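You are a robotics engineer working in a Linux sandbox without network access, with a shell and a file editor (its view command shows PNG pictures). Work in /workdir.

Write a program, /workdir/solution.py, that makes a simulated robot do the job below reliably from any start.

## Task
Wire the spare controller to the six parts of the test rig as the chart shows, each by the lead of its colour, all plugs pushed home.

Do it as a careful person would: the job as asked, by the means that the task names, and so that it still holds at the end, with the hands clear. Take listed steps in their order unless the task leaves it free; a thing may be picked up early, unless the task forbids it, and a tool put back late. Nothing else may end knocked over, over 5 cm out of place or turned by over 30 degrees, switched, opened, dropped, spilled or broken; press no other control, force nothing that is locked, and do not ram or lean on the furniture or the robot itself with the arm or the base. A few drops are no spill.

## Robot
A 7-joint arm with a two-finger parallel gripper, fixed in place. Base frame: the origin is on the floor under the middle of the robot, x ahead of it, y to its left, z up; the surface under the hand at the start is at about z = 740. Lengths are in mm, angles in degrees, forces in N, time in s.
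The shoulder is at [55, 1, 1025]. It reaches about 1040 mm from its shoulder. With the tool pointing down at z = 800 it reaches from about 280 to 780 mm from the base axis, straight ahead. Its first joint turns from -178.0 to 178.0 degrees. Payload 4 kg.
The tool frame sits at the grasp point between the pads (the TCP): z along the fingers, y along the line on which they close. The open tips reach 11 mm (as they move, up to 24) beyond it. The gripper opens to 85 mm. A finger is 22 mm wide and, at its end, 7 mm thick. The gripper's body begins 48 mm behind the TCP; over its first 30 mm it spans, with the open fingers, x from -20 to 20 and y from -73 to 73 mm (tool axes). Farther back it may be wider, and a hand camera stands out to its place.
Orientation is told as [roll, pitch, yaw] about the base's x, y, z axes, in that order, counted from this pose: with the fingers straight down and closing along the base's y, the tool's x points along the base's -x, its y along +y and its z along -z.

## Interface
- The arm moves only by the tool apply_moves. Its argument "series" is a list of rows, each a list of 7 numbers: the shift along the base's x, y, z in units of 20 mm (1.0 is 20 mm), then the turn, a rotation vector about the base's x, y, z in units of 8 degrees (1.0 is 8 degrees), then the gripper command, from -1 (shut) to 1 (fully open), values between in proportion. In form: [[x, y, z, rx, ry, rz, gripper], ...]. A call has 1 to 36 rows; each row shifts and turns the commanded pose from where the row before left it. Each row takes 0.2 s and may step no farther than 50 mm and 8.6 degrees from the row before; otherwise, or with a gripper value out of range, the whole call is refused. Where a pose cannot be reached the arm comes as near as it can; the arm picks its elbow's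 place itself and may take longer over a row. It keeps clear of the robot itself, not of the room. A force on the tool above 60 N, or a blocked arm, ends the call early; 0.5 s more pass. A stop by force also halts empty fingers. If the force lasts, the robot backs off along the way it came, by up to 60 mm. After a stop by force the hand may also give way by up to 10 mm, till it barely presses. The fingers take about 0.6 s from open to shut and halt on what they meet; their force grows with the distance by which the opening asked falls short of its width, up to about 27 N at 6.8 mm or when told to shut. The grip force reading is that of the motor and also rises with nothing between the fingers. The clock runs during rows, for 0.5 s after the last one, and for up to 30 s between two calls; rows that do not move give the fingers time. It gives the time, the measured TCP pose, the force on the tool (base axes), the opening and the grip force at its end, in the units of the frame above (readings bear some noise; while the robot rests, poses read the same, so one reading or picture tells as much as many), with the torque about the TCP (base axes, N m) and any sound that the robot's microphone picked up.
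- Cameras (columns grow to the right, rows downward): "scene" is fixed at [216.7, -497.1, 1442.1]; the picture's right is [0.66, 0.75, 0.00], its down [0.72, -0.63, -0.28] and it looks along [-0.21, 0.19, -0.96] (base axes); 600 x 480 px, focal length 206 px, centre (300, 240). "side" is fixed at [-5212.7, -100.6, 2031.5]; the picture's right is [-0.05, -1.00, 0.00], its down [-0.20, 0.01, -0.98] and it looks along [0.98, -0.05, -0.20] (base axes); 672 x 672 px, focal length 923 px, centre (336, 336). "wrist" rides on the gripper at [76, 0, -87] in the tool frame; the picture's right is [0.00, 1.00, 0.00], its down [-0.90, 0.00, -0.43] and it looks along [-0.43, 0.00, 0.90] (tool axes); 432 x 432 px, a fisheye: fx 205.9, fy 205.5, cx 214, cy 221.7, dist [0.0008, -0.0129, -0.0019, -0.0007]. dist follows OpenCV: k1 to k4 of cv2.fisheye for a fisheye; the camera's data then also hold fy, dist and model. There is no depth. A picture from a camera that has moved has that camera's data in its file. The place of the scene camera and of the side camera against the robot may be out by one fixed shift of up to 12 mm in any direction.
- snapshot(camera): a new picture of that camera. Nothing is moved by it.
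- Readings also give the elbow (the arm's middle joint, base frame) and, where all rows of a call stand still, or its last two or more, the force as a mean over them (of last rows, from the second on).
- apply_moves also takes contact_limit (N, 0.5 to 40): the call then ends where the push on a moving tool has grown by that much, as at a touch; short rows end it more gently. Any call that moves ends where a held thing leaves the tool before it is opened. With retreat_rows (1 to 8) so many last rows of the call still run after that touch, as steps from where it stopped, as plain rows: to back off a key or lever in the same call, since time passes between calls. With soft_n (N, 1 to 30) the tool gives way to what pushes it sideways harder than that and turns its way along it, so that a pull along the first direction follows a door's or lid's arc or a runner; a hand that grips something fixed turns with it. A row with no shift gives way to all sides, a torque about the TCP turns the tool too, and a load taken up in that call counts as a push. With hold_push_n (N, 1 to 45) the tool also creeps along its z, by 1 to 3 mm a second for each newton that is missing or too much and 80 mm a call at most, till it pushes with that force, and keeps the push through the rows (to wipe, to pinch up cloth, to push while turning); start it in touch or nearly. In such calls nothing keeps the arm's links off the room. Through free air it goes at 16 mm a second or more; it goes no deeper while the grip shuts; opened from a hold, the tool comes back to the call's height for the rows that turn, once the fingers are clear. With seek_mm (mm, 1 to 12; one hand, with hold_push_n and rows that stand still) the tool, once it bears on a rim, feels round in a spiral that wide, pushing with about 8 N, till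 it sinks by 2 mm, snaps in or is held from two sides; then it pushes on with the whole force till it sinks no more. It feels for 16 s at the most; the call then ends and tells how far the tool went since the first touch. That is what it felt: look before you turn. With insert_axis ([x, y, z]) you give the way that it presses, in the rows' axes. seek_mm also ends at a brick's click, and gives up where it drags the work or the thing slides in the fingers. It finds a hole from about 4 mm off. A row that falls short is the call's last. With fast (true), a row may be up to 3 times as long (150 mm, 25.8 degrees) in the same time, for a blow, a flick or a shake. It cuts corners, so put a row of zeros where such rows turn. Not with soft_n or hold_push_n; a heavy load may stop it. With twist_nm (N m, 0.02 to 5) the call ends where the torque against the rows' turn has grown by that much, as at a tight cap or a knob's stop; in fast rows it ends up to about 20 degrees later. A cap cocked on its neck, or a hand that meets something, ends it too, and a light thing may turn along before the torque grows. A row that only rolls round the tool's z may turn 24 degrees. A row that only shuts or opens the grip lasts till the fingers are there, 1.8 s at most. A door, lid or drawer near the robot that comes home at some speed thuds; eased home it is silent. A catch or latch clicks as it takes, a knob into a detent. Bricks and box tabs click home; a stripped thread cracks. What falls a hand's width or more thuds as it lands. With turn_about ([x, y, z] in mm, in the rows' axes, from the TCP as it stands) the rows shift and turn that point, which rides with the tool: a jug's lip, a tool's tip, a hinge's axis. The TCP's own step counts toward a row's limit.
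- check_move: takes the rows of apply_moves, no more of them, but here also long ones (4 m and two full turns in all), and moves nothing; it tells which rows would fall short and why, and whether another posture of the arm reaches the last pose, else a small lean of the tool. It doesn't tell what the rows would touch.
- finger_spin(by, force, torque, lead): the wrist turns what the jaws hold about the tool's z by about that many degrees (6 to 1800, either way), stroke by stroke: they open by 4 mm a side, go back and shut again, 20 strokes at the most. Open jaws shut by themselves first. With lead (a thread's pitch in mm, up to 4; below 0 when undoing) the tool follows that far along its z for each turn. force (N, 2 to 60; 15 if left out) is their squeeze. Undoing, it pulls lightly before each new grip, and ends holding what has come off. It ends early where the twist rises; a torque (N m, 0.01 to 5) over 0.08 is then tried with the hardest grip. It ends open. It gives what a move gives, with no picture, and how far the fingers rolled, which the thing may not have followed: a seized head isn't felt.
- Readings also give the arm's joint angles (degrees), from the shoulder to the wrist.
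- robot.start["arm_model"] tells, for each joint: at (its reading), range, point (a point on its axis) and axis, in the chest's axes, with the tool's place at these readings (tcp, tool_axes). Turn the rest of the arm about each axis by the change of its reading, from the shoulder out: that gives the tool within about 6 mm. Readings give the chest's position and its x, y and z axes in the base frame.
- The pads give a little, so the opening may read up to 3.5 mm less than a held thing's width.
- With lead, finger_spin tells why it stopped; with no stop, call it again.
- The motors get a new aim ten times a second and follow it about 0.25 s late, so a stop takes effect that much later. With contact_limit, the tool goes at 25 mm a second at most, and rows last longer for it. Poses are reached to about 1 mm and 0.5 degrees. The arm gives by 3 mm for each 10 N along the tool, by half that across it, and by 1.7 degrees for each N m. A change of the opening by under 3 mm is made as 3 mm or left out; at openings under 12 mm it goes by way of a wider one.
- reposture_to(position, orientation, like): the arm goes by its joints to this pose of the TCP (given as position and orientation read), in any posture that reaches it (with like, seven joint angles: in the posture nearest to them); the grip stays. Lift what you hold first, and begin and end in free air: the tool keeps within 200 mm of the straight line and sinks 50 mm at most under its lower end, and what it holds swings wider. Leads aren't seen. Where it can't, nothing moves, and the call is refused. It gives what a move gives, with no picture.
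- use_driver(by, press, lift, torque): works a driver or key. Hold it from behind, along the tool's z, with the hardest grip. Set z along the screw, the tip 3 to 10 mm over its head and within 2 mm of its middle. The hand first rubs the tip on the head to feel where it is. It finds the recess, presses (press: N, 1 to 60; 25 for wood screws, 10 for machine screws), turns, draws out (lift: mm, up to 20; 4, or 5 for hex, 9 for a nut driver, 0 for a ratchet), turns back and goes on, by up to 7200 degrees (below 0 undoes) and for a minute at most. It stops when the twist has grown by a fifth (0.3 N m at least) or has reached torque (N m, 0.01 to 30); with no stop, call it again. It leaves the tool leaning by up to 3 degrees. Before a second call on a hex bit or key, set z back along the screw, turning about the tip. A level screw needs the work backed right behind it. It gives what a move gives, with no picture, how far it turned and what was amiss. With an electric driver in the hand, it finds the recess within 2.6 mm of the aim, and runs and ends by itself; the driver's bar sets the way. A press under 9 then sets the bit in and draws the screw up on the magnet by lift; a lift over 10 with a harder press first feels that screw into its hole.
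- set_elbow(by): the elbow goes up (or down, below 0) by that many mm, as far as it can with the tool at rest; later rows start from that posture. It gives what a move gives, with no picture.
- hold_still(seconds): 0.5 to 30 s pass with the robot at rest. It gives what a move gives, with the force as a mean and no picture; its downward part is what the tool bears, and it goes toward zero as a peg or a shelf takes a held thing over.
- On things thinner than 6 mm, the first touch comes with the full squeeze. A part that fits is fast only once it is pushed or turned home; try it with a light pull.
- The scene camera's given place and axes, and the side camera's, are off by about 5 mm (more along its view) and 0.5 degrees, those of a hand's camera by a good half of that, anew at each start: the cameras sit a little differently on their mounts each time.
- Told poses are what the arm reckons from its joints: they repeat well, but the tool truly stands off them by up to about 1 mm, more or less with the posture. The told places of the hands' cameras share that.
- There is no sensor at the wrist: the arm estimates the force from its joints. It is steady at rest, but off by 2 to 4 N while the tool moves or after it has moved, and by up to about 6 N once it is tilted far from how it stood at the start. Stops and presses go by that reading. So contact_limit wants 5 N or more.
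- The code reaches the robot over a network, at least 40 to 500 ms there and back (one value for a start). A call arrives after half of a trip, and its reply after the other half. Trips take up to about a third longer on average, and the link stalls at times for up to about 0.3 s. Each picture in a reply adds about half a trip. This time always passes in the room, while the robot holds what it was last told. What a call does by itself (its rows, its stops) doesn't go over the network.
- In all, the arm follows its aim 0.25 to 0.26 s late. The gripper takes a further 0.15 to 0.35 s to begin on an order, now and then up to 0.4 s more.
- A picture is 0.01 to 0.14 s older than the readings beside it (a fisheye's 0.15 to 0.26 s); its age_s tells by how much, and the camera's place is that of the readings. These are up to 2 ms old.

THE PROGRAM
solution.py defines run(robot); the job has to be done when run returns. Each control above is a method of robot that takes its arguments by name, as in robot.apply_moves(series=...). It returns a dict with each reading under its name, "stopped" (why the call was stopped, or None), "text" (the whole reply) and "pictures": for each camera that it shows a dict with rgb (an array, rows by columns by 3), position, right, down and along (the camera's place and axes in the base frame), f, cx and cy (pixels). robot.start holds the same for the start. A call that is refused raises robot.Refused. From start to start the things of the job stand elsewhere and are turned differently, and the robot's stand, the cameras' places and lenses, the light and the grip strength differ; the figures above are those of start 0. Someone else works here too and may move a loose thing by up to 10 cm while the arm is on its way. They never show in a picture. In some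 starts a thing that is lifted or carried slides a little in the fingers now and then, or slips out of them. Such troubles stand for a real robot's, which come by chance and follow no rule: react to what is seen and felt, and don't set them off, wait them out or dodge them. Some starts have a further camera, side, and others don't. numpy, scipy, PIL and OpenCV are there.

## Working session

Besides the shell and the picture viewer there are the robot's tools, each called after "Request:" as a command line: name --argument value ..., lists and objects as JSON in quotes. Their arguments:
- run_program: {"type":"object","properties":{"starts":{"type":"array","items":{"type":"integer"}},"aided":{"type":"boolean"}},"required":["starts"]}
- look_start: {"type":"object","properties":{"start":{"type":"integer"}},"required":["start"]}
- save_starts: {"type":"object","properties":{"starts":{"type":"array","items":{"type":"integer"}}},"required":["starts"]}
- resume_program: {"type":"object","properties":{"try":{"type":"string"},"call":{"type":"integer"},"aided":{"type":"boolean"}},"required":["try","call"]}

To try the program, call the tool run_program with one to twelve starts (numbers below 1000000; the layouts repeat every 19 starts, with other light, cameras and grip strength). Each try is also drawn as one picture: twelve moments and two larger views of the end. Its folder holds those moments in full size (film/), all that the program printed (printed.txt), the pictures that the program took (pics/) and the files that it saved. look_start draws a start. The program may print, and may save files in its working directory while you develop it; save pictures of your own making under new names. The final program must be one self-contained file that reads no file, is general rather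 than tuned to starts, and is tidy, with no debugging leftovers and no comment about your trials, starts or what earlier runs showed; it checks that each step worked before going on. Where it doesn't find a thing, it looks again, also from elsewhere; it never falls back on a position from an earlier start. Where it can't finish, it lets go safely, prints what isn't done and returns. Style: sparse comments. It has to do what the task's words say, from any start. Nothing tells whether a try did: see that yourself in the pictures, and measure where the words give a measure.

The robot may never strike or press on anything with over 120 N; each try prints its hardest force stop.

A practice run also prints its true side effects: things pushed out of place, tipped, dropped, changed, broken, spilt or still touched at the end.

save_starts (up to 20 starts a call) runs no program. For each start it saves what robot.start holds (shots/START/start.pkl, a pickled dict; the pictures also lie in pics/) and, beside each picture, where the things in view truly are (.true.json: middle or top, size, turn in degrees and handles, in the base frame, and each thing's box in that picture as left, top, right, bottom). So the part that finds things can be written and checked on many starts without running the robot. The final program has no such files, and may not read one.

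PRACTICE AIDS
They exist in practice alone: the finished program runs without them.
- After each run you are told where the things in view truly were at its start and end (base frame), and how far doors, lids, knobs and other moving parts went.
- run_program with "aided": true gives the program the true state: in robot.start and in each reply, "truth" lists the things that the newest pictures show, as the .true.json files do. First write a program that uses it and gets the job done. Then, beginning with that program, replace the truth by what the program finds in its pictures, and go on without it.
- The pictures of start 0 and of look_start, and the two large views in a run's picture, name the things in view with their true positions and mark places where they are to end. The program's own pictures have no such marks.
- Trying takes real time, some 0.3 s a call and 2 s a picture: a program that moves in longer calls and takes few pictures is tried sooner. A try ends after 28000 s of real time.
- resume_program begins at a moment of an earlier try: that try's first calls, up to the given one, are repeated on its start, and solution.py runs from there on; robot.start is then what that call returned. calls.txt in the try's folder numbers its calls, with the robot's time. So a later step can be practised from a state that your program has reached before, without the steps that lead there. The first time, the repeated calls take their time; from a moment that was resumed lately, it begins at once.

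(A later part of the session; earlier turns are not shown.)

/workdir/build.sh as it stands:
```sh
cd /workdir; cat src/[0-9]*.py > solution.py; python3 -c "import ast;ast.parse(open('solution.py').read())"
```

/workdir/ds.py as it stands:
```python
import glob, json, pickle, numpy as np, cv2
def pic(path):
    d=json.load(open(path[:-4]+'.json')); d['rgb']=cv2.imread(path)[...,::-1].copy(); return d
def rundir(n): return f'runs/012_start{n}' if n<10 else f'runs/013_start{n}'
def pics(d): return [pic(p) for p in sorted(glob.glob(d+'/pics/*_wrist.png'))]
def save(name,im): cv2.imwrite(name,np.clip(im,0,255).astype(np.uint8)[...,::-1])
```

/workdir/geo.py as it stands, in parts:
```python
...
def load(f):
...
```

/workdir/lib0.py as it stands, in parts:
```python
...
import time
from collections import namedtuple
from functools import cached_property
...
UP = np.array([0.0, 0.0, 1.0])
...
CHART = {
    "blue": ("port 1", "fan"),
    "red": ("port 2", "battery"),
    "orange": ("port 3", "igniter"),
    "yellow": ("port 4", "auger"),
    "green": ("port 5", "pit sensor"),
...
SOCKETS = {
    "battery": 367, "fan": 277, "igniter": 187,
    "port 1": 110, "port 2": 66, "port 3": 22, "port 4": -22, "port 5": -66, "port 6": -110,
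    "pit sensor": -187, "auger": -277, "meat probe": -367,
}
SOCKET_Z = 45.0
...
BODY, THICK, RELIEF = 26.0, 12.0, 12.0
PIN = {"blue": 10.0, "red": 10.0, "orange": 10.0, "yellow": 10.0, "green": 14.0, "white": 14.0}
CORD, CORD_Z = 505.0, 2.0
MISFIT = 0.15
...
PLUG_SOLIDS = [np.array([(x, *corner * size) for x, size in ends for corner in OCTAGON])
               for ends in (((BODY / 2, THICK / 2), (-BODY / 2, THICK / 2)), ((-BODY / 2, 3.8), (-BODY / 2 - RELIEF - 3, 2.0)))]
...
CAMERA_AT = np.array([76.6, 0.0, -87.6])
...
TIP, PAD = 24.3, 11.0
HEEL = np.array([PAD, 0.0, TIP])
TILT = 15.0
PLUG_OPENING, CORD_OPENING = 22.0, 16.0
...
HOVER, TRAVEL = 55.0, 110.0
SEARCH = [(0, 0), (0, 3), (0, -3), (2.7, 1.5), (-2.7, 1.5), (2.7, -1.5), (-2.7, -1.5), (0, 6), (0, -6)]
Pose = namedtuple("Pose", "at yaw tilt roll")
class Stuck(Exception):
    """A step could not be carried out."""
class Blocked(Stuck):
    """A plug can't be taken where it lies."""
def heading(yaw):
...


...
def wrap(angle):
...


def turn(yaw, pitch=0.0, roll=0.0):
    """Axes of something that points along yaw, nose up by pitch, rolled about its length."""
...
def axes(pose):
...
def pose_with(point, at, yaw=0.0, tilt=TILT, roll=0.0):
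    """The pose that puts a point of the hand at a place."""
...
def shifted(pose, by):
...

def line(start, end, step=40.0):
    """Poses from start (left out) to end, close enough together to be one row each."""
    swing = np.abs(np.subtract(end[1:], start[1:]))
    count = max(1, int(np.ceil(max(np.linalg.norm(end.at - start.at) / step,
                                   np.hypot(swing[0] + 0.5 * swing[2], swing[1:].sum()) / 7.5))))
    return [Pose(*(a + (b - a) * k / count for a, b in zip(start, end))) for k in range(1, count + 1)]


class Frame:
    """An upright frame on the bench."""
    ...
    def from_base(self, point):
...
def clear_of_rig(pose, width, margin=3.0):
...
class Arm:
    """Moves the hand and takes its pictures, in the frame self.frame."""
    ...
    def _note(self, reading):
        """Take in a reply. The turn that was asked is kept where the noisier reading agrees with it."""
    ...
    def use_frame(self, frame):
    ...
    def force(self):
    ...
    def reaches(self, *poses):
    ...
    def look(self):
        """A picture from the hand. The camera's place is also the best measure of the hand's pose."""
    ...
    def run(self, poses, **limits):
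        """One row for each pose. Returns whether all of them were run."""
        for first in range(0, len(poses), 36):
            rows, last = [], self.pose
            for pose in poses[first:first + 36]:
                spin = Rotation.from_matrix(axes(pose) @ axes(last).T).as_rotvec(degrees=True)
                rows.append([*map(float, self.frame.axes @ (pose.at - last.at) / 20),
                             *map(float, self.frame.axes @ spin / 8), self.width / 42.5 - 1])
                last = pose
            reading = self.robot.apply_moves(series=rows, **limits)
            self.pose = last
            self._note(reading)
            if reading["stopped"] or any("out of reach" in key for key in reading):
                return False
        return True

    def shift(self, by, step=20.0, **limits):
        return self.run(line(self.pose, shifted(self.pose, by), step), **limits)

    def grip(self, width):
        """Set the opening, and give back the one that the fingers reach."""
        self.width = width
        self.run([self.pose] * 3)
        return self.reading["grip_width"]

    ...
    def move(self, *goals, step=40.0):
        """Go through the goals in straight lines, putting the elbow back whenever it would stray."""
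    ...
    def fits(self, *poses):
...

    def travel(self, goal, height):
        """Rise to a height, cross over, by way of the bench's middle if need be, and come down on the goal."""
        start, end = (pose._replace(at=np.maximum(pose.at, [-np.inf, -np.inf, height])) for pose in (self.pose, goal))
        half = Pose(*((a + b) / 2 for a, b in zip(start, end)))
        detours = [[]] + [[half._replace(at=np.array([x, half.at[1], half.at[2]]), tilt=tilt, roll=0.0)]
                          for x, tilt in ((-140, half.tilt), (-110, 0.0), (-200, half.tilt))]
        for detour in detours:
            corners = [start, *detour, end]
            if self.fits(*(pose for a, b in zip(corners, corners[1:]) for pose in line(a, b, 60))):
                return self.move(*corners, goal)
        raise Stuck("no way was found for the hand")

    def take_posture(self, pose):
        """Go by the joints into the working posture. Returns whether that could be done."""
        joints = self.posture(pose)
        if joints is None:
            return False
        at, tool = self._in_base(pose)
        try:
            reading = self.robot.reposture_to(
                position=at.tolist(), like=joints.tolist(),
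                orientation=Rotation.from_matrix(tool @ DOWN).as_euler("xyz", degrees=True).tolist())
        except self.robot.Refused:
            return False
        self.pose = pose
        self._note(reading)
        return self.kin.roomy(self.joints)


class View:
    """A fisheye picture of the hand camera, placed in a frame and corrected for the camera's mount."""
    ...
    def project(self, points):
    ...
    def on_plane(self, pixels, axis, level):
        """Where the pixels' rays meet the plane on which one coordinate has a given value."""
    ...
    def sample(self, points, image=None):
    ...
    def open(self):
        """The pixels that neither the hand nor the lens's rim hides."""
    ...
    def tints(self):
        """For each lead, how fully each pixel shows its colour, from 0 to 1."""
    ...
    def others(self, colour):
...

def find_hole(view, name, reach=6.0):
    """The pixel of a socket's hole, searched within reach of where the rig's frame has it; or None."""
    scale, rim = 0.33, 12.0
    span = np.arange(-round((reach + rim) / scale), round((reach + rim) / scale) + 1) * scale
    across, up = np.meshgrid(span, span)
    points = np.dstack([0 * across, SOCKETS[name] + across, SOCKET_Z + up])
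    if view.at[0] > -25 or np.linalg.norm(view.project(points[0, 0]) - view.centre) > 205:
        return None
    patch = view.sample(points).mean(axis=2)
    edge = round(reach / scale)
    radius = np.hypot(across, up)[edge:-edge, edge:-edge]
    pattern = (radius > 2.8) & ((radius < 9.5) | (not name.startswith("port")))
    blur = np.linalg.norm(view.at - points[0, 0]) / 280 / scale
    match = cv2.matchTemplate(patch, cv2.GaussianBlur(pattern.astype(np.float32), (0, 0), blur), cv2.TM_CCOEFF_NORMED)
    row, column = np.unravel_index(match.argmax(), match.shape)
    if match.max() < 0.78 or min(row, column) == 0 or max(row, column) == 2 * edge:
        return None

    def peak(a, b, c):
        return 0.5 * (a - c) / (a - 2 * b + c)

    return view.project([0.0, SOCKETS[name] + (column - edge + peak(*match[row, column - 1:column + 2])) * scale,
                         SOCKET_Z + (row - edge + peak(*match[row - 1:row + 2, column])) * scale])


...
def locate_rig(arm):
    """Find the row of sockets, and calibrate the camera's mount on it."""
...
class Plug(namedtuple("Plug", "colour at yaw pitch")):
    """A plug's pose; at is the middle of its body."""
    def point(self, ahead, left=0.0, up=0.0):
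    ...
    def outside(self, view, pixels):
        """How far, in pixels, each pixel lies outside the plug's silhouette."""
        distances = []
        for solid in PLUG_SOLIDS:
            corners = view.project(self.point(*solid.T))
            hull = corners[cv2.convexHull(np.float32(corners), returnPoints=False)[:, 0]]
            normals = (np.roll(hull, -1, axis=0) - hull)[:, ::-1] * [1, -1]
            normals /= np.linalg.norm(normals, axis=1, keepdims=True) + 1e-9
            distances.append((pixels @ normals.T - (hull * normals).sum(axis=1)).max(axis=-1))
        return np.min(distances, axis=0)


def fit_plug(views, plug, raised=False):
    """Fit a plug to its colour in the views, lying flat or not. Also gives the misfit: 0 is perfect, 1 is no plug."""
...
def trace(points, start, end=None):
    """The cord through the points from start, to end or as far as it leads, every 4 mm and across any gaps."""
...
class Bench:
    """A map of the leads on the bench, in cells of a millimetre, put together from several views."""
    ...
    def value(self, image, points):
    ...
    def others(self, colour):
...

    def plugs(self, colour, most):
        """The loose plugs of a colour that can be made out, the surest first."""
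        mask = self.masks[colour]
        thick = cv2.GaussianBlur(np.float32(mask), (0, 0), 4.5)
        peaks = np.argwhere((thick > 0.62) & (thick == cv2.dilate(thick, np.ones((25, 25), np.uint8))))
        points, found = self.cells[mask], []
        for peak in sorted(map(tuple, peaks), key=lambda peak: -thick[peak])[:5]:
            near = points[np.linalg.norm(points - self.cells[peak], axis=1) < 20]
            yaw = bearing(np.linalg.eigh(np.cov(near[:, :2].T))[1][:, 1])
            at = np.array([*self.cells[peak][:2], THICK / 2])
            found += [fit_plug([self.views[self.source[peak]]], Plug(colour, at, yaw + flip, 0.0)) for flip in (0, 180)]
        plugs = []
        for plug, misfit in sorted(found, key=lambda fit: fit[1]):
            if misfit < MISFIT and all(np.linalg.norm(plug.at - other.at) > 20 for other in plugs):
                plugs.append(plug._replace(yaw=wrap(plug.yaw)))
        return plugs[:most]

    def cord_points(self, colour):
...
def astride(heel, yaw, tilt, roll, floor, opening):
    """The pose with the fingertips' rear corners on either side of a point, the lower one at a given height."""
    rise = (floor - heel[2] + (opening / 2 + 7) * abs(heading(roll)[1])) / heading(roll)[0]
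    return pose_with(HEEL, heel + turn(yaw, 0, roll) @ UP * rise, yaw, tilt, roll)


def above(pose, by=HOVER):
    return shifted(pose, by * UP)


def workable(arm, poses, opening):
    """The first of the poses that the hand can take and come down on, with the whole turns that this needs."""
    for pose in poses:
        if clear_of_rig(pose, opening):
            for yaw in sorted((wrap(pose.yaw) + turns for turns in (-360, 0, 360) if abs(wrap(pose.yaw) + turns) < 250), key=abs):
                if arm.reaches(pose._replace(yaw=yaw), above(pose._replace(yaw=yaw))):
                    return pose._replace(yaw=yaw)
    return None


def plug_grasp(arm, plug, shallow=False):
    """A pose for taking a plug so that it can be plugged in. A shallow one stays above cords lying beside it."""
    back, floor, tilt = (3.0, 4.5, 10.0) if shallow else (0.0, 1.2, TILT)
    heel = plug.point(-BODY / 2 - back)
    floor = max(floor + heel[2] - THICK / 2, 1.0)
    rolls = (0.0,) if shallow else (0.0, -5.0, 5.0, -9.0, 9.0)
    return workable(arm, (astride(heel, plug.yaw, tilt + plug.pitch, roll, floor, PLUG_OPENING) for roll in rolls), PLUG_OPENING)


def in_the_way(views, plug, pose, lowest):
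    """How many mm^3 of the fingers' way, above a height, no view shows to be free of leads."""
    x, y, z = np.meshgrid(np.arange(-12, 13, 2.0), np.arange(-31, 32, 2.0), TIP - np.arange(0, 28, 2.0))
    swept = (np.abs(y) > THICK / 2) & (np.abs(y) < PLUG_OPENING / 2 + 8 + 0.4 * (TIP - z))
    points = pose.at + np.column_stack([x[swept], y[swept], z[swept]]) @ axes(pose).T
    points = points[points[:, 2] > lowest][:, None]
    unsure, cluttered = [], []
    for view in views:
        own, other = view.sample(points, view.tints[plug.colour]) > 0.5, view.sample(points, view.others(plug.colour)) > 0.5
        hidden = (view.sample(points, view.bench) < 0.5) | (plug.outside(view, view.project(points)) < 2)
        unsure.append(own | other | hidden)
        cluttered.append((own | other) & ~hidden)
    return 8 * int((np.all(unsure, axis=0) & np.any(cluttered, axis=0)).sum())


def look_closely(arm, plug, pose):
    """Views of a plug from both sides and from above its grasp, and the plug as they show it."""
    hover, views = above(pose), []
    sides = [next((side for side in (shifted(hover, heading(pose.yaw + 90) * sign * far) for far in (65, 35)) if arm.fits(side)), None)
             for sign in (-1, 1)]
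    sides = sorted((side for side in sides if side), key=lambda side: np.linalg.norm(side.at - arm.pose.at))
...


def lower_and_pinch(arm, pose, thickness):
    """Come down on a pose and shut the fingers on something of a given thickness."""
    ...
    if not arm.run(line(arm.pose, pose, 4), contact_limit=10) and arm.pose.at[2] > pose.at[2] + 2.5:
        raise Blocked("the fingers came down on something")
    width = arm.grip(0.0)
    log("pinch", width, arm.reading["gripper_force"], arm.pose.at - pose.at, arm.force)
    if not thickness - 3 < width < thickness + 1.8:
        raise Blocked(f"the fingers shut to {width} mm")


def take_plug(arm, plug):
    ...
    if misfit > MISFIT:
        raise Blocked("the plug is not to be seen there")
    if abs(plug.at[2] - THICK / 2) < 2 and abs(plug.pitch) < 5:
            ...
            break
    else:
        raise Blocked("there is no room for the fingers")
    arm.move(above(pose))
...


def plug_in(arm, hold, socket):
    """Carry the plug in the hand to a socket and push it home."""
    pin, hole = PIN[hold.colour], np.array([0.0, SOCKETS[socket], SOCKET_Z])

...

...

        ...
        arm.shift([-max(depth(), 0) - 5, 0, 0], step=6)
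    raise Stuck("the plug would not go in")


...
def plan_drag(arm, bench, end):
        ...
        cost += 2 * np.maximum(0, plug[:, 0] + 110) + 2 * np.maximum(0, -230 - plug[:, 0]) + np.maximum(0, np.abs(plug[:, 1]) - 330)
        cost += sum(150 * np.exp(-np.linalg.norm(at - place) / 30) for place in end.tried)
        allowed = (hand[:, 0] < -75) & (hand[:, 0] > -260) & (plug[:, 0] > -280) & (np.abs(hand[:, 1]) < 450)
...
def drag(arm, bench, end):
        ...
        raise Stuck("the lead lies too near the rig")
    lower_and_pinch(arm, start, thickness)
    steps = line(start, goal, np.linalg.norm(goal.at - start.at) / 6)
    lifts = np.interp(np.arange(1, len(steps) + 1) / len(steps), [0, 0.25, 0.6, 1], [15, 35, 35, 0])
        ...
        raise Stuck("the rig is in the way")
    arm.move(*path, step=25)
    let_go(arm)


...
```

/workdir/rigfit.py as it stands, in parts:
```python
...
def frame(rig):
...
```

View /workdir/v/a.png

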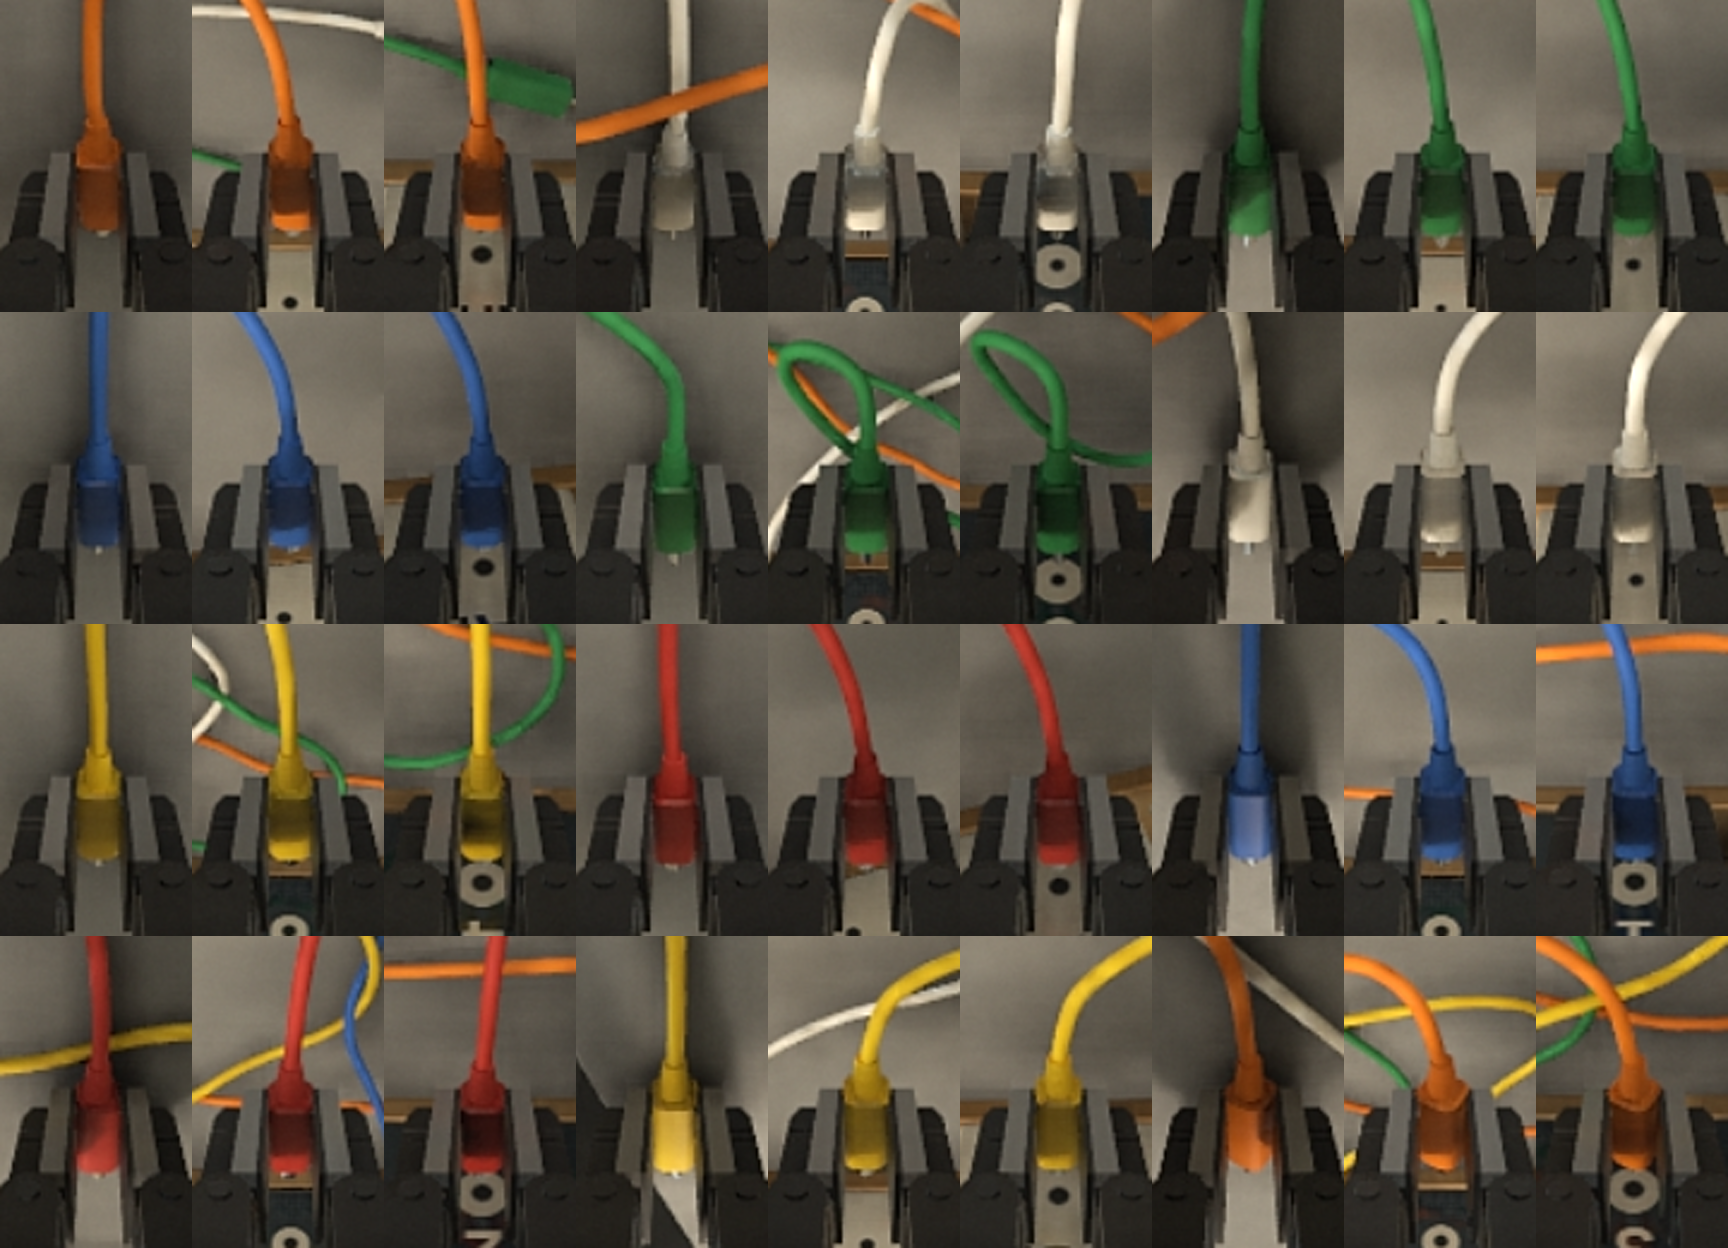

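```bash
cd /workdir; mkdir -p bak; cp -r src bak/src_014; python3 - <<'E'
import re
def sub(path, old, new):
    s=open(path).read(); assert s.count(old)==1,(path,old,s.count(old)); open(path,'w').write(s.replace(old,new))

sub('src/00_head.py','from collections import namedtuple','from collections import Counter, namedtuple')
sub('src/00_head.py','''def line(start, end, step=40.0):''','''def above(pose, by=HOVER):
    return shifted(pose, by * UP)


def withdrawn(pose, by):
    return shifted(pose, -by * axes(pose)[:, 2])


def line(start, end, step=40.0):''')

# arm
sub('src/10_arm.py','''            reading = self.robot.apply_moves(series=rows, **limits)
            self.pose = last
            self._note(reading)
            if reading["stopped"] or any("out of reach" in key for key in reading):
                return False
        return True
''','''            reading = self.robot.apply_moves(series=rows, **limits)
            short = reading["stopped"] or any("out of reach" in key for key in reading)
            at = self.frame.from_base(reading["position"])
            self.pose = min(poses[first:first + 36], key=lambda pose: np.linalg.norm(pose.at - at)) if short else last
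            self._note(reading)
            if short:
                return False
        return True
''')
s=open('src/10_arm.py').read()
a=s.index('    def travel(self'); b=s.index('    def take_posture')
s=s[:a]+'''    def _raised(self, pose, height):
        levels = (above(pose, rise) for rise in np.arange(height - pose.at[2], 0, -15))
        return next((level for level in levels if self.reaches(level)), pose)

    def travel(self, goal, height, detour=()):
        """Rise to a height, cross over and come down on the goal, by way of a detour's places (x, y) if that can be done."""
        start, end = self._raised(self.pose, height), self._raised(goal, height)
        ways = [[(x + nearer, y) for x, y in detour] for nearer in (0, 25, 50) if detour]
        ways += [[]] + [[(x, (start.at[1] + end.at[1]) / 2)] for x in (-140, -110, -200)]
        for places, tilt in product(ways, (TILT, 0.0, -TILT)):
            yaws = np.linspace(start.yaw, end.yaw, len(places) + 2)[1:]
            corners = [start, *(Pose(np.array([x, y, height]), yaw, tilt, 0.0) for (x, y), yaw in zip(places, yaws)), end]
            if self.fits(*[pose for a, b in zip(corners, corners[1:]) for pose in line(a, b, 60)][1:-1]):
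                if detour:
                    log("detour", np.array(places), tilt)
                return self.move(*corners, goal)
        raise Stuck("no way was found for the hand")

'''+s[b:]
open('src/10_arm.py','w').write(s)

# rig
sub('src/30_rig.py','def find_hole(view, name, reach=6.0):','def find_hole(view, name, reach, rim=12.0):')
sub('src/30_rig.py','    scale, rim = 0.33, 12.0\n','    scale = 0.33\n')

# white
sub('src/40_leads.py','''        """How far, in pixels, each pixel lies outside the plug's silhouette."""
        distances = []
        for solid in PLUG_SOLIDS:
            corners = view.project(self.point(*solid.T))
''','''        """How far, in pixels, each pixel lies outside the plug's silhouette. Of a white plug only the lit top stands out."""
        distances = []
        for solid in PLUG_SOLIDS:
            ahead, left, up = solid.T
            corners = view.project(self.point(ahead, left, np.maximum(up, 0.4 * up.max()) if self.colour == "white" else up))
''')
E
cat > src/50_hand.py <<'E'
Hold = namedtuple("Hold", "colour nose tilt grasp")


def astride(heel, yaw, tilt, roll, floor, opening):
    """The pose with the fingertips' rear corners on either side of a point, the lower one at a given height."""
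    rise = (floor - heel[2] + (opening / 2 + 7) * abs(heading(roll)[1])) / heading(roll)[0]
    return pose_with(HEEL, heel + turn(yaw, 0, roll) @ UP * rise, yaw, tilt, roll)


def workable(arm, poses, opening, margin=3.0):
    """The first of the poses that the hand can take and come down on, with the whole turns that this needs."""
    for pose in poses:
        if clear_of_rig(pose, opening, margin):
            for yaw in sorted((wrap(pose.yaw) + turns for turns in (-360, 0, 360) if abs(wrap(pose.yaw) + turns) < 250), key=abs):
                if arm.reaches(pose._replace(yaw=yaw), above(pose._replace(yaw=yaw))):
                    return pose._replace(yaw=yaw)
    return None


def plug_grasp(arm, plug, shallow=False, margin=3.0):
    """A pose for taking a plug so that it can be plugged in. A shallow one stays above cords lying beside it."""
    back, floor, tilt = (3.0, 4.5, 10.0) if shallow else (0.0, 1.2, TILT)
    heel = plug.point(-BODY / 2 - back)
    floor = max(floor + heel[2] - THICK / 2, 1.0)
    rolls = (0.0,) if shallow else (0.0, -5.0, 5.0, -9.0, 9.0)
    return workable(arm, (astride(heel, plug.yaw, tilt + plug.pitch, roll, floor, PLUG_OPENING) for roll in rolls), PLUG_OPENING, margin)


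def in_the_way(views, plug, pose, lowest):
    """How many mm^3 of the fingers' way, above a height, no view shows to be free of leads."""
    x, y, z = np.meshgrid(np.arange(-12, 13, 2.0), np.arange(-31, 32, 2.0), TIP - np.arange(0, 28, 2.0))
    swept = (np.abs(y) > THICK / 2) & (np.abs(y) < PLUG_OPENING / 2 + 8 + 0.4 * (TIP - z))
    points = pose.at + np.column_stack([x[swept], y[swept], z[swept]]) @ axes(pose).T
    points = points[points[:, 2] > lowest][:, None]
    unsure, cluttered = [], []
    for view in views:
        own, other = view.sample(points, view.tints[plug.colour]) > 0.5, view.sample(points, view.others(plug.colour)) > 0.5
        hidden = (view.sample(points, view.bench) < 0.5) | (plug.outside(view, view.project(points)) < 2)
        unsure.append(own | other | hidden)
        cluttered.append((own | other) & ~hidden)
    return 8 * int((np.all(unsure, axis=0) & np.any(cluttered, axis=0)).sum())


def look_closely(arm, plug, pose):
    """Views of a plug from both sides and from above its grasp, and the plug as they show it."""
    hover, views = above(pose), []
    sides = [next((side for side in (shifted(hover, heading(pose.yaw + 90) * sign * far) for far in (65, 35)) if arm.fits(side)), None)
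             for sign in (-1, 1)]
    sides = sorted((side for side in sides if side), key=lambda side: np.linalg.norm(side.at - arm.pose.at))
    for station in sides + [hover]:
        arm.travel(station, hover.at[2] if views else TRAVEL)
        views.append(arm.look())
    return views, *min((fit_plug(views, plug._replace(yaw=plug.yaw + flip), bool(sides)) for flip in (0, 180)), key=lambda fit: fit[1])


def pinch(arm, start, pose, thickness):
    """Come down from a start onto a pose and shut the fingers on something of a given thickness."""
    arm.move(start)
    if not arm.run(line(arm.pose, pose, 4), contact_limit=14) and arm.pose.at[2] > pose.at[2] + 2.5:
        log("landed", arm.pose.at - pose.at, arm.force)
        raise Blocked("the fingers came down on something")
    width = arm.grip(0.0)
    log("pinch", width, arm.reading["gripper_force"], arm.pose.at - pose.at, arm.force)
    if not thickness - 3 < width < thickness + 2.4:
        raise Blocked(f"the fingers shut to {width} mm")


def let_go(arm):
    arm.grip(PLUG_OPENING)
    arm.run(line(arm.pose, withdrawn(arm.pose, 45)))


def take_plug(arm, plug, clutter):
    """Take a plug by its body, if no more than so many mm^3 of cord are in the fingers' way."""
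    arm.width = PLUG_OPENING
    views, plug, misfit = look_closely(arm, plug, plug_grasp(arm, plug))
    log("close", plug, misfit)
    if misfit > MISFIT:
        raise Blocked("the plug is not to be seen there")
    if abs(plug.at[2] - THICK / 2) < 2 and abs(plug.pitch) < 5:
        plug, _ = fit_plug(views, Plug(plug.colour, np.array([*plug.at[:2], THICK / 2]), plug.yaw, 0.0))
    for shallow in (False, True):
        pose = plug_grasp(arm, plug, shallow, margin=1.0)
        log("way", shallow, pose and in_the_way(views, plug, pose, 14 if shallow else 0))
        if pose and in_the_way(views, plug, pose, 14 if shallow else 0) < clutter:
            break
    else:
        raise Blocked("there is no room for the fingers")
    arm.move(above(pose))
    pinch(arm, above(pose, 16), pose, THICK)
    view = arm.look()
    nose = (plug.point(BODY / 2) - view.hand_at) @ view.hand_axes
    log("nose", nose, arm.pose)
    return Hold(plug.colour, nose * [1, 0, 1], arm.pose.tilt - plug.pitch, arm.pose)


def put_back(arm, hold):
    if arm.reading["grip_width"] > THICK / 2:
        arm.shift([min(0.0, -70 - arm.pose.at[0]), 0, 10])
        arm.travel(above(hold.grasp, 5), TRAVEL)


def push(arm, far, force):
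    """Push toward the rig with a force. Returns whether a plug was heard to snap home."""
    arm.sounds.clear()
    arm.shift([far, 0, 0], step=2, contact_limit=force)
    return any("snap" in sound or "click" in sound for sound in arm.sounds)


def plug_in(arm, hold, socket, detour):
    """Carry the plug in the hand to a socket and push it home."""
    pin, hole = PIN[hold.colour], np.array([0.0, SOCKETS[socket], SOCKET_Z])

    def facing(gap, left=0.0, up=0.0):
        return pose_with(hold.nose, hole + [-gap - pin, left, up], 0.0, hold.tilt, roll)

    def depth():
        return (arm.pose.at + axes(arm.pose) @ hold.nose)[0] + pin

    for roll in (0.0, 6.0, 12.0, 18.0, 24.0, 30.0, 36.0):
        if arm.reaches(facing(-pin - 15), facing(60, up=25)):
            break
    arm.move(shifted(arm.pose, -20 * heading(arm.pose.yaw) + 6 * UP))
    arm.travel(facing(90, up=20), facing(0, up=25).at[2], detour)
    arm.look()
    arm.move(facing(35, up=12), facing(14))
    view = arm.look()
    pixel = find_hole(view, socket, 3.5, rim=4.8)
    log("hole", socket, roll, None if pixel is None else view.on_plane(pixel, 0, 0.0) - hole)
    if pixel is not None:
        hole = view.on_plane(pixel, 0, 0.0)
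    for left, up in SEARCH:
        if arm.reading["grip_width"] < THICK / 2:
            raise Stuck("the plug slipped out")
        arm.move(facing(5, left, up))
        arm.look()
        snapped = push(arm, pin + 22, 24)
        log("push", left, up, depth() - pin, arm.force, arm.sounds)
        if snapped or depth() > 3 and push(arm, pin + 18, 34):
            return
        log("no", depth() - pin, arm.force, arm.sounds)
        arm.shift([-max(depth(), 0) - 7, 0, 0], step=6)
    raise Stuck("the plug would not go in")


def press_home(arm, seat):
    """Take a plug again where it was plugged in, and push it. Returns whether it was still home."""
    pose = shifted(seat, [-4, 0, 0])
    arm.width = PLUG_OPENING
    arm.travel(withdrawn(pose, 35), withdrawn(pose, 45).at[2])
    arm.look()
    pinch(arm, withdrawn(pose, 16), pose, THICK)
    before = arm.pose.at[0]
    snapped = push(arm, 22, 22)
    log("press", arm.pose.at[0] - before, arm.force, arm.sounds)
    return not snapped and arm.pose.at[0] - before < 2.5


E
python3 - <<'E'
def sub(path, old, new):
    s=open(path).read(); assert s.count(old)==1,(path,old,s.count(old)); open(path,'w').write(s.replace(old,new))
sub('src/60_drag.py','    lower_and_pinch(arm, start, thickness)\n','    pinch(arm, above(start, 16), start, thickness)\n')
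sub('src/60_drag.py','''    arm.move(*path, step=25)
    let_go(arm)
''','''    arm.move(*path, step=25)
''')
sub('src/60_drag.py','''        cost += sum(150 *''','''        cost += 0.12 * np.abs(plug[:, 1] - SOCKETS[end.socket])
        cost += sum(150 *''')
E
cat > src/90_run.py <<'E'
End = namedtuple("End", "colour socket plug track anchor tried")


def log(*things):
    np.set_printoptions(precision=1, suppress=True, linewidth=200)
    print("  ", *(round(float(t), 2) if isinstance(t, (float, np.floating)) else
                  [round(float(x), 1) if isinstance(x, (float, np.floating)) else str(x) for x in t] if isinstance(t, tuple) else t for t in things))


def survey(arm, aside):
    """Map the bench from three places, which are shifted aside by so many mm."""
    views = []
    for y in sorted((-300, 0, 310), reverse=bool(arm.pose.at[1] > 0)):
        poses = (pose_with(CAMERA_AT, [-205, y + aside - 280 * np.tan(np.radians(roll)), 280], 0.0, 10.0, roll)
                 for roll in np.sign(y) * np.arange(0.0, 49, 8))
        pose = next((pose for pose in poses if arm.reaches(pose)), None)
        if pose:
            arm.travel(pose, TRAVEL)
            views.append(arm.look())
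    return Bench(views)


class Wiring:
    """The job: which plugs are in, and what to do next.

    The leads are finished one by one, from the rig outward, so that the cords don't weave together.
    """

    def __init__(self, arm):
        self.arm, self.seats, self.sure = arm, {}, set()
        self.tried, self.blocked, self.setbacks = {colour: [] for colour in CHART}, [], Counter()

    def open_sockets(self, colour):
        return sorted((socket for socket in CHART[colour] if socket not in self.seats), key=SOCKETS.get)

    def loose_ends(self, bench, colour):
        sockets, points = self.open_sockets(colour), bench.cord_points(colour)
        if not sockets or not len(points):
            return []
        anchors = [np.array([-BODY - RELIEF, SOCKETS[socket], SOCKET_Z]) for socket in CHART[colour] if socket in self.seats]
        plugs = bench.plugs(colour, len(sockets))
        tails = [plug.point(-BODY / 2 - RELIEF) for plug in plugs] + anchors
        while len(tails) < 2:
            tails.insert(len(plugs), trace(points, tails[0] if tails else points[0])[-1])
        return [End(colour, socket, plugs[index] if index < len(plugs) else None, trace(points, tails[index], tails[1 - index]),
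                    anchors[0] if anchors else None, self.tried[colour])
                for socket, index in zip(sockets, sorted(range(len(sockets)), key=lambda index: tails[index][1]))]

    def takeable(self, end):
        return bool(end.plug and plug_grasp(self.arm, end.plug)
                    and not any(colour == end.colour and np.linalg.norm(at - end.plug.at) < 12 for colour, at in self.blocked))

    def rank(self, bench, end):
        """A lead that is begun comes first, then those near the rig and on top. The end for the controller goes first."""
        loose = [colour for colour in CHART if colour != end.colour and self.open_sockets(colour)]
        cost = -end.track[:, 0].mean() + 30 * min(len(bench.crossings(end.track, loose)), 2)
        cost += 40 * max(0, self.setbacks[end.colour] - 3) - 250 * (end.anchor is not None)
        return cost + 4 * (not self.takeable(end)) + 2 * (not end.socket.startswith("port"))

    def detour(self, bench, end):
        """Places behind the finished loops, by way of which a cord is drawn out from under them."""
        goal, side = SOCKETS[end.socket], np.sign(end.plug.at[1] - SOCKETS[end.socket])
        wired = [colour for colour in CHART if colour != end.colour and len(self.open_sockets(colour)) < 2]
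        beyond = max((side * (y - goal) for _, y, _ in bench.crossings(end.track, wired)), default=0)
        if beyond < 80:
            return []
        places = np.array([(-285, goal + side * beyond), (-285, goal)])
        if end.anchor is not None:
            away = places - end.anchor[:2]
            places = end.anchor[:2] + away * np.minimum(1, (CORD - 60) / np.linalg.norm(away, axis=1, keepdims=True))
        return places.tolist()

    def connect(self, bench, end):
        try:
            hold = take_plug(self.arm, end.plug, 60 * max(1, self.setbacks[end.colour] - 2))
        except Blocked:
            self.blocked.append((end.colour, end.plug.at))
            raise
        try:
            plug_in(self.arm, hold, end.socket, self.detour(bench, end))
        except Stuck as trouble:
            log("carry failed", trouble, self.arm.reading["stopped"], self.arm.reading["grip_width"], self.arm.pose)
            put_back(self.arm, hold)
            raise
        self.seats[end.socket], self.sure = self.arm.pose, {end.socket}
        self.setbacks[end.colour] = 0
        self.tried[end.colour].clear()

    def uncover(self, bench, end):
        self.blocked = [(colour, at) for colour, at in self.blocked if colour != end.colour]
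        drag(self.arm, bench, end)

    def wire(self):
        bench = survey(self.arm, (0, 50, -50)[sum(self.setbacks.values()) % 3])
        ends = [end for colour in CHART for end in self.loose_ends(bench, colour)]
        if not ends:
            self.setbacks.update(filter(self.open_sockets, CHART))
            raise Stuck("no loose lead is in sight")
        end = min(ends, key=lambda end: self.rank(bench, end))
        log("\nT", self.arm.reading["time_s"], end.colour, end.socket, end.plug, self.takeable(end), "hidden", [e.colour for e in ends if not e.plug])
        self.setbacks[end.colour] += 1
        self.sure.clear()
        if self.takeable(end):
            self.connect(bench, end)
        else:
            self.uncover(bench, end)

    def check(self):
        """Make sure of a plug that another cord may have pulled at since it was pushed home."""
        socket = min(self.seats.keys() - self.sure, key=lambda socket: abs(SOCKETS[socket] - self.arm.pose.at[1]))
        log("\nT", self.arm.reading["time_s"], "check", socket)
        try:
            if not press_home(self.arm, self.seats[socket]):
                self.sure.clear()
            self.sure.add(socket)
        except Blocked:
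            if self.arm.reading["grip_width"] < THICK / 2:
                del self.seats[socket]
            raise

    def carry_out(self):
        for _ in range(90):
            if len(self.sure) == len(SOCKETS):
                break
            try:
                if len(self.seats) < len(SOCKETS):
                    self.wire()
                else:
                    self.check()
            except Stuck as trouble:
                print("TROUBLE", trouble, self.arm.reading["stopped"], self.arm.sounds)
            let_go(self.arm)


def run(robot):
    arm = Arm(robot)
    locate_rig(arm)
    job = Wiring(arm)
    job.carry_out()
    survey(arm, 0)
    print("not done:", sorted(set(SOCKETS) - job.sure))
E
python3 - <<'E'
def sub(path, old, new):
    s=open(path).read(); assert s.count(old)==1,(path,old,s.count(old)); open(path,'w').write(s.replace(old,new))
sub('/workdir/src/40_leads.py','''    def plugs(self, colour, most):''','''    def crossings(self, track, colours):
        """The places where leads of the given colours lie on top of a cord."""
        points = ndimage.zoom(track, (4, 1), order=1)
        covered = np.zeros(len(points), bool)
        for colour in colours:
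            covered |= self.value(self.tints[colour], points) > 0.55
        return points[1:][covered[1:] & ~covered[:-1]]

    def plugs(self, colour, most):''')
E
sh build.sh; cp solution.py lib0.py; grep -n "find_hole" src/*.py; cat t13.py
```

```text
src/30_rig.py:28:def find_hole(view, name, reach, rim=12.0):
src/30_rig.py:71:    seen = [{name: find_hole(View(picture, frame, mount), name, reach) for name in SOCKETS} for picture in pictures]
src/50_hand.py:128:    pixel = find_hole(view, socket, 3.5, rim=4.8)
from lib0 import *
from ds import *
import time
class R:
    def __init__(s,n): s.start=pickle.load(open(f'shots/{n}/start.pkl','rb'))
for n in range(19):
    o,yaw,mount,P,sh=pickle.load(open(rundir(n)+'/over.pkl','rb'))
    arm=Arm(R(n)); arm.use_frame(Frame(o[0],o[1],yaw)); arm.mount=mount; arm.width=22
    b=Bench([View(p,arm.frame,mount) for p in P+pics(rundir(n))[-7:-6]])
    job=Wiring(arm); t=time.time()
    ends=[e for c in CHART for e in job.loose_ends(b,c)]
    ends.sort(key=lambda e:job.effort(b,e))
    print(n,round(time.time()-t,1),[(e.colour[0],*e.track[0,:2].round().astype(int).tolist(),'P' if e.plug else 'hidden') for e in ends if not job.takeable(e)])
    for e in ends:
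        if not job.takeable(e):
            t=time.time()
            import lib0; lib0.log=lambda *a:None
            try: r=plan_drag(arm,b,e)
            except Stuck as x: print('   FAIL',e.colour,e.track[0],x,round(time.time()-t,1)); continue
            if time.time()-t>2: print('slow',time.time()-t)
```

```bash
cd /workdir; cat > sub.py <<'E'
def sub(path, old, new):
    path='/workdir/src/'+path
    s=open(path).read(); assert s.count(old)==1,(path,old,s.count(old)); open(path,'w').write(s.replace(old,new))
E
python3 - <<'E'
from sub import sub
sub('40_leads.py','covered |= self.value(self.tints[colour], points) > 0.55','covered |= self.value(self.masks[colour], points) & (self.value(self.tints[colour], points) > 0.55)')
sub('90_run.py','''        bench = survey(self.arm, (0, 50, -50)[sum(self.setbacks.values()) % 3])
''','''        bench = survey(self.arm, (0, 50, -50)[self.idle % 3])
        self.idle += 1
''')
sub('90_run.py','''            self.setbacks.update(filter(self.open_sockets, CHART))
''','')
sub('90_run.py','''self.arm, self.seats, self.sure = arm, {}, set()''','''self.arm, self.seats, self.sure, self.idle = arm, {}, set(), 0''')
sub('90_run.py','''        self.setbacks[end.colour] = 0
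''','''        self.setbacks[end.colour] = self.idle = 0
''')
sub('90_run.py','''        try:
            if not press_home(self.arm, self.seats[socket]):
                self.sure.clear()
            self.sure.add(socket)
        except Blocked:
            if self.arm.reading["grip_width"] < THICK / 2:
                del self.seats[socket]
            raise
''','''        self.sure.add(socket)
        try:
            if not press_home(self.arm, self.seats[socket]):
                self.sure = {socket}
        except Blocked:
            if self.arm.reading["grip_width"] < THICK / 2:
                del self.seats[socket]
                self.sure.clear()
            raise
''')
sub('90_run.py','''            except Stuck as trouble:
                print("TROUBLE"''','''            except (Stuck, self.arm.robot.Refused) as trouble:
                print("TROUBLE"''')
E
sh build.sh; cp solution.py lib0.py; cat > t13.py <<'E'
from lib0 import *
from ds import *
import time,lib0
lib0.log=lambda *a:None
class R:
    def __init__(s,n): s.start=pickle.load(open(f'shots/{n}/start.pkl','rb'))
for n in range(19):
    o,yaw,mount,P,sh=pickle.load(open(rundir(n)+'/over.pkl','rb'))
    arm=Arm(R(n)); arm.use_frame(Frame(o[0],o[1],yaw)); arm.mount=mount; arm.width=22
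    b=Bench([View(p,arm.frame,mount) for p in P+pics(rundir(n))[-7:-6]])
    job=Wiring(arm); t=time.time()
    ends=[e for c in CHART for e in job.loose_ends(b,c)]
    ends.sort(key=lambda e:job.rank(b,e))
    print(n,round(time.time()-t,1),[(e.colour[0],int(e.track[:,0].mean()),len(b.crossings(e.track,[c for c in CHART if c!=e.colour])),'T' if job.takeable(e) else 'P' if e.plug else 'H') for e in ends])
E
python3 t13.py | sed "s/[', ]\+/ /g"
```

```text
0 1.1 [( g -48 0 T ) ( g -48 0 H ) ( b -58 1 T ) ( b -58 1 P ) ( o -112 0 T ) ( o -112 0 T ) ( y -173 0 T ) ( y -173 0 T ) ( w -214 1 T ) ( w -214 1 T ) ( r -254 0 T ) ( r -254 0 T )]
1 1.3 [( g -73 0 T ) ( g -73 0 T ) ( b -82 2 T ) ( b -82 2 P ) ( o -116 1 T ) ( o -116 1 T ) ( w -173 0 T ) ( w -173 0 T ) ( y -248 0 T ) ( y -248 0 T ) ( r -287 0 T ) ( r -287 0 T )]
2 1.8 [( w -84 0 T ) ( w -84 0 P ) ( o -60 1 T ) ( o -60 1 P ) ( b -123 1 T ) ( b -123 1 T ) ( g -111 2 T ) ( r -173 0 T ) ( g -111 2 T ) ( r -173 0 T ) ( y -253 0 T ) ( y -253 0 T )]
3 1.5 [( o -59 1 T ) ( o -59 1 T ) ( g -93 0 T ) ( g -92 0 P ) ( w -156 0 T ) ( w -156 0 T ) ( b -177 0 T ) ( b -176 0 T ) ( r -267 0 T ) ( r -267 0 T ) ( y -262 1 T ) ( y -262 1 T )]
4 1.4 [( o -86 1 T ) ( o -86 1 T ) ( b -127 0 T ) ( b -127 0 P ) ( g -79 2 T ) ( g -78 2 P ) ( r -199 0 T ) ( r -199 0 T ) ( w -239 0 T ) ( w -239 0 T ) ( y -237 1 T ) ( y -237 1 T )]
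5 1.2 [( g -33 1 P ) ( g -33 1 P ) ( b -91 0 T ) ( b -90 0 P ) ( o -122 0 T ) ( o -122 0 T ) ( w -165 1 T ) ( w -165 1 T ) ( y -197 0 T ) ( y -197 0 T ) ( r -274 0 T ) ( r -274 0 P )]
6 1.5 [( o -55 0 T ) ( o -55 0 P ) ( w -85 0 T ) ( w -85 0 T ) ( g -143 0 T ) ( g -143 0 T ) ( b -153 0 T ) ( b -153 0 T ) ( r -233 0 T ) ( y -203 1 T ) ( r -233 0 T ) ( y -203 1 T )]
7 1.4 [( o -38 0 P ) ( o -38 0 P ) ( g -59 0 T ) ( g -58 0 P ) ( b -177 0 T ) ( b -177 0 T ) ( w -190 0 T ) ( w -190 0 T ) ( y -239 0 T ) ( y -239 0 T ) ( r -278 0 T ) ( r -278 0 T )]
8 1.2 [( g -64 0 T ) ( b -61 0 P ) ( b -61 0 P ) ( g -64 0 P ) ( o -111 0 T ) ( o -110 0 T ) ( w -164 0 T ) ( w -164 0 T ) ( r -232 0 T ) ( r -232 0 T ) ( y -272 0 T ) ( y -272 0 T )]
9 1.5 [( o -47 0 P ) ( o -47 0 P ) ( w -110 0 T ) ( w -111 0 T ) ( g -136 0 T ) ( g -136 0 T ) ( b -199 0 T ) ( b -198 0 T ) ( y -252 0 T ) ( y -252 1 T ) ( r -260 4 T ) ( r -259 4 T )]
10 1.3 [( o -75 0 T ) ( o -75 0 P ) ( g -105 0 T ) ( g -105 0 T ) ( b -175 0 T ) ( b -175 0 T ) ( w -158 1 T ) ( w -158 1 T ) ( r -224 0 T ) ( r -224 0 T ) ( y -277 0 T ) ( y -277 0 T )]
11 1.4 [( o -79 0 T ) ( o -78 0 P ) ( g -114 0 T ) ( g -114 0 T ) ( b -165 0 T ) ( b -165 0 T ) ( r -182 0 T ) ( r -182 0 T ) ( y -187 0 T ) ( y -187 0 T ) ( w -245 0 T ) ( w -245 0 T )]
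12 1.6 [( o -50 0 T ) ( o -49 0 P ) ( b -56 1 T ) ( b -55 1 P ) ( g -141 0 T ) ( g -141 0 T ) ( w -191 0 T ) ( w -192 0 T ) ( y -239 0 T ) ( y -239 0 T ) ( r -263 0 T ) ( r -263 0 T )]
13 1.5 [( o -70 0 T ) ( o -70 0 P ) ( b -75 2 T ) ( b -75 2 T ) ( w -142 0 T ) ( w -142 0 T ) ( g -107 3 T ) ( g -107 4 P ) ( r -241 0 T ) ( r -240 0 T ) ( y -249 1 T ) ( y -249 1 T )]
14 1.5 [( o -38 1 P ) ( o -38 1 P ) ( w -128 0 T ) ( w -128 0 P ) ( g -83 2 T ) ( g -83 2 T ) ( b -190 0 T ) ( b -190 0 T ) ( y -180 1 T ) ( y -180 1 T ) ( r -294 0 T ) ( r -294 0 T )]
15 1.5 [( o -45 0 P ) ( o -45 0 P ) ( g -133 0 T ) ( g -133 0 T ) ( b -132 1 T ) ( b -132 1 T ) ( w -165 0 T ) ( w -165 0 T ) ( r -204 0 T ) ( r -204 0 T ) ( y -247 0 T ) ( y -246 0 T )]
16 1.7 [( b -46 0 T ) ( b -46 0 P ) ( g -92 0 T ) ( g -92 0 T ) ( o -77 1 T ) ( o -77 1 P ) ( w -205 0 T ) ( w -205 0 T ) ( r -230 0 T ) ( r -231 0 T ) ( y -241 0 T ) ( y -240 0 T )]
17 1.4 [( o -83 0 T ) ( o -83 0 T ) ( g -112 0 T ) ( g -112 0 T ) ( b -97 2 T ) ( b -96 2 P ) ( w -212 0 T ) ( w -212 0 T ) ( y -242 0 T ) ( y -243 0 T ) ( r -281 0 T ) ( r -282 0 P )]
18 1.3 [( g -55 0 T ) ( g -55 0 P ) ( o -126 0 T ) ( w -97 1 T ) ( o -126 0 T ) ( w -98 1 T ) ( b -82 2 T ) ( b -81 2 P ) ( y -230 0 T ) ( y -230 0 T ) ( r -263 0 T ) ( r -263 0 T )]
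```

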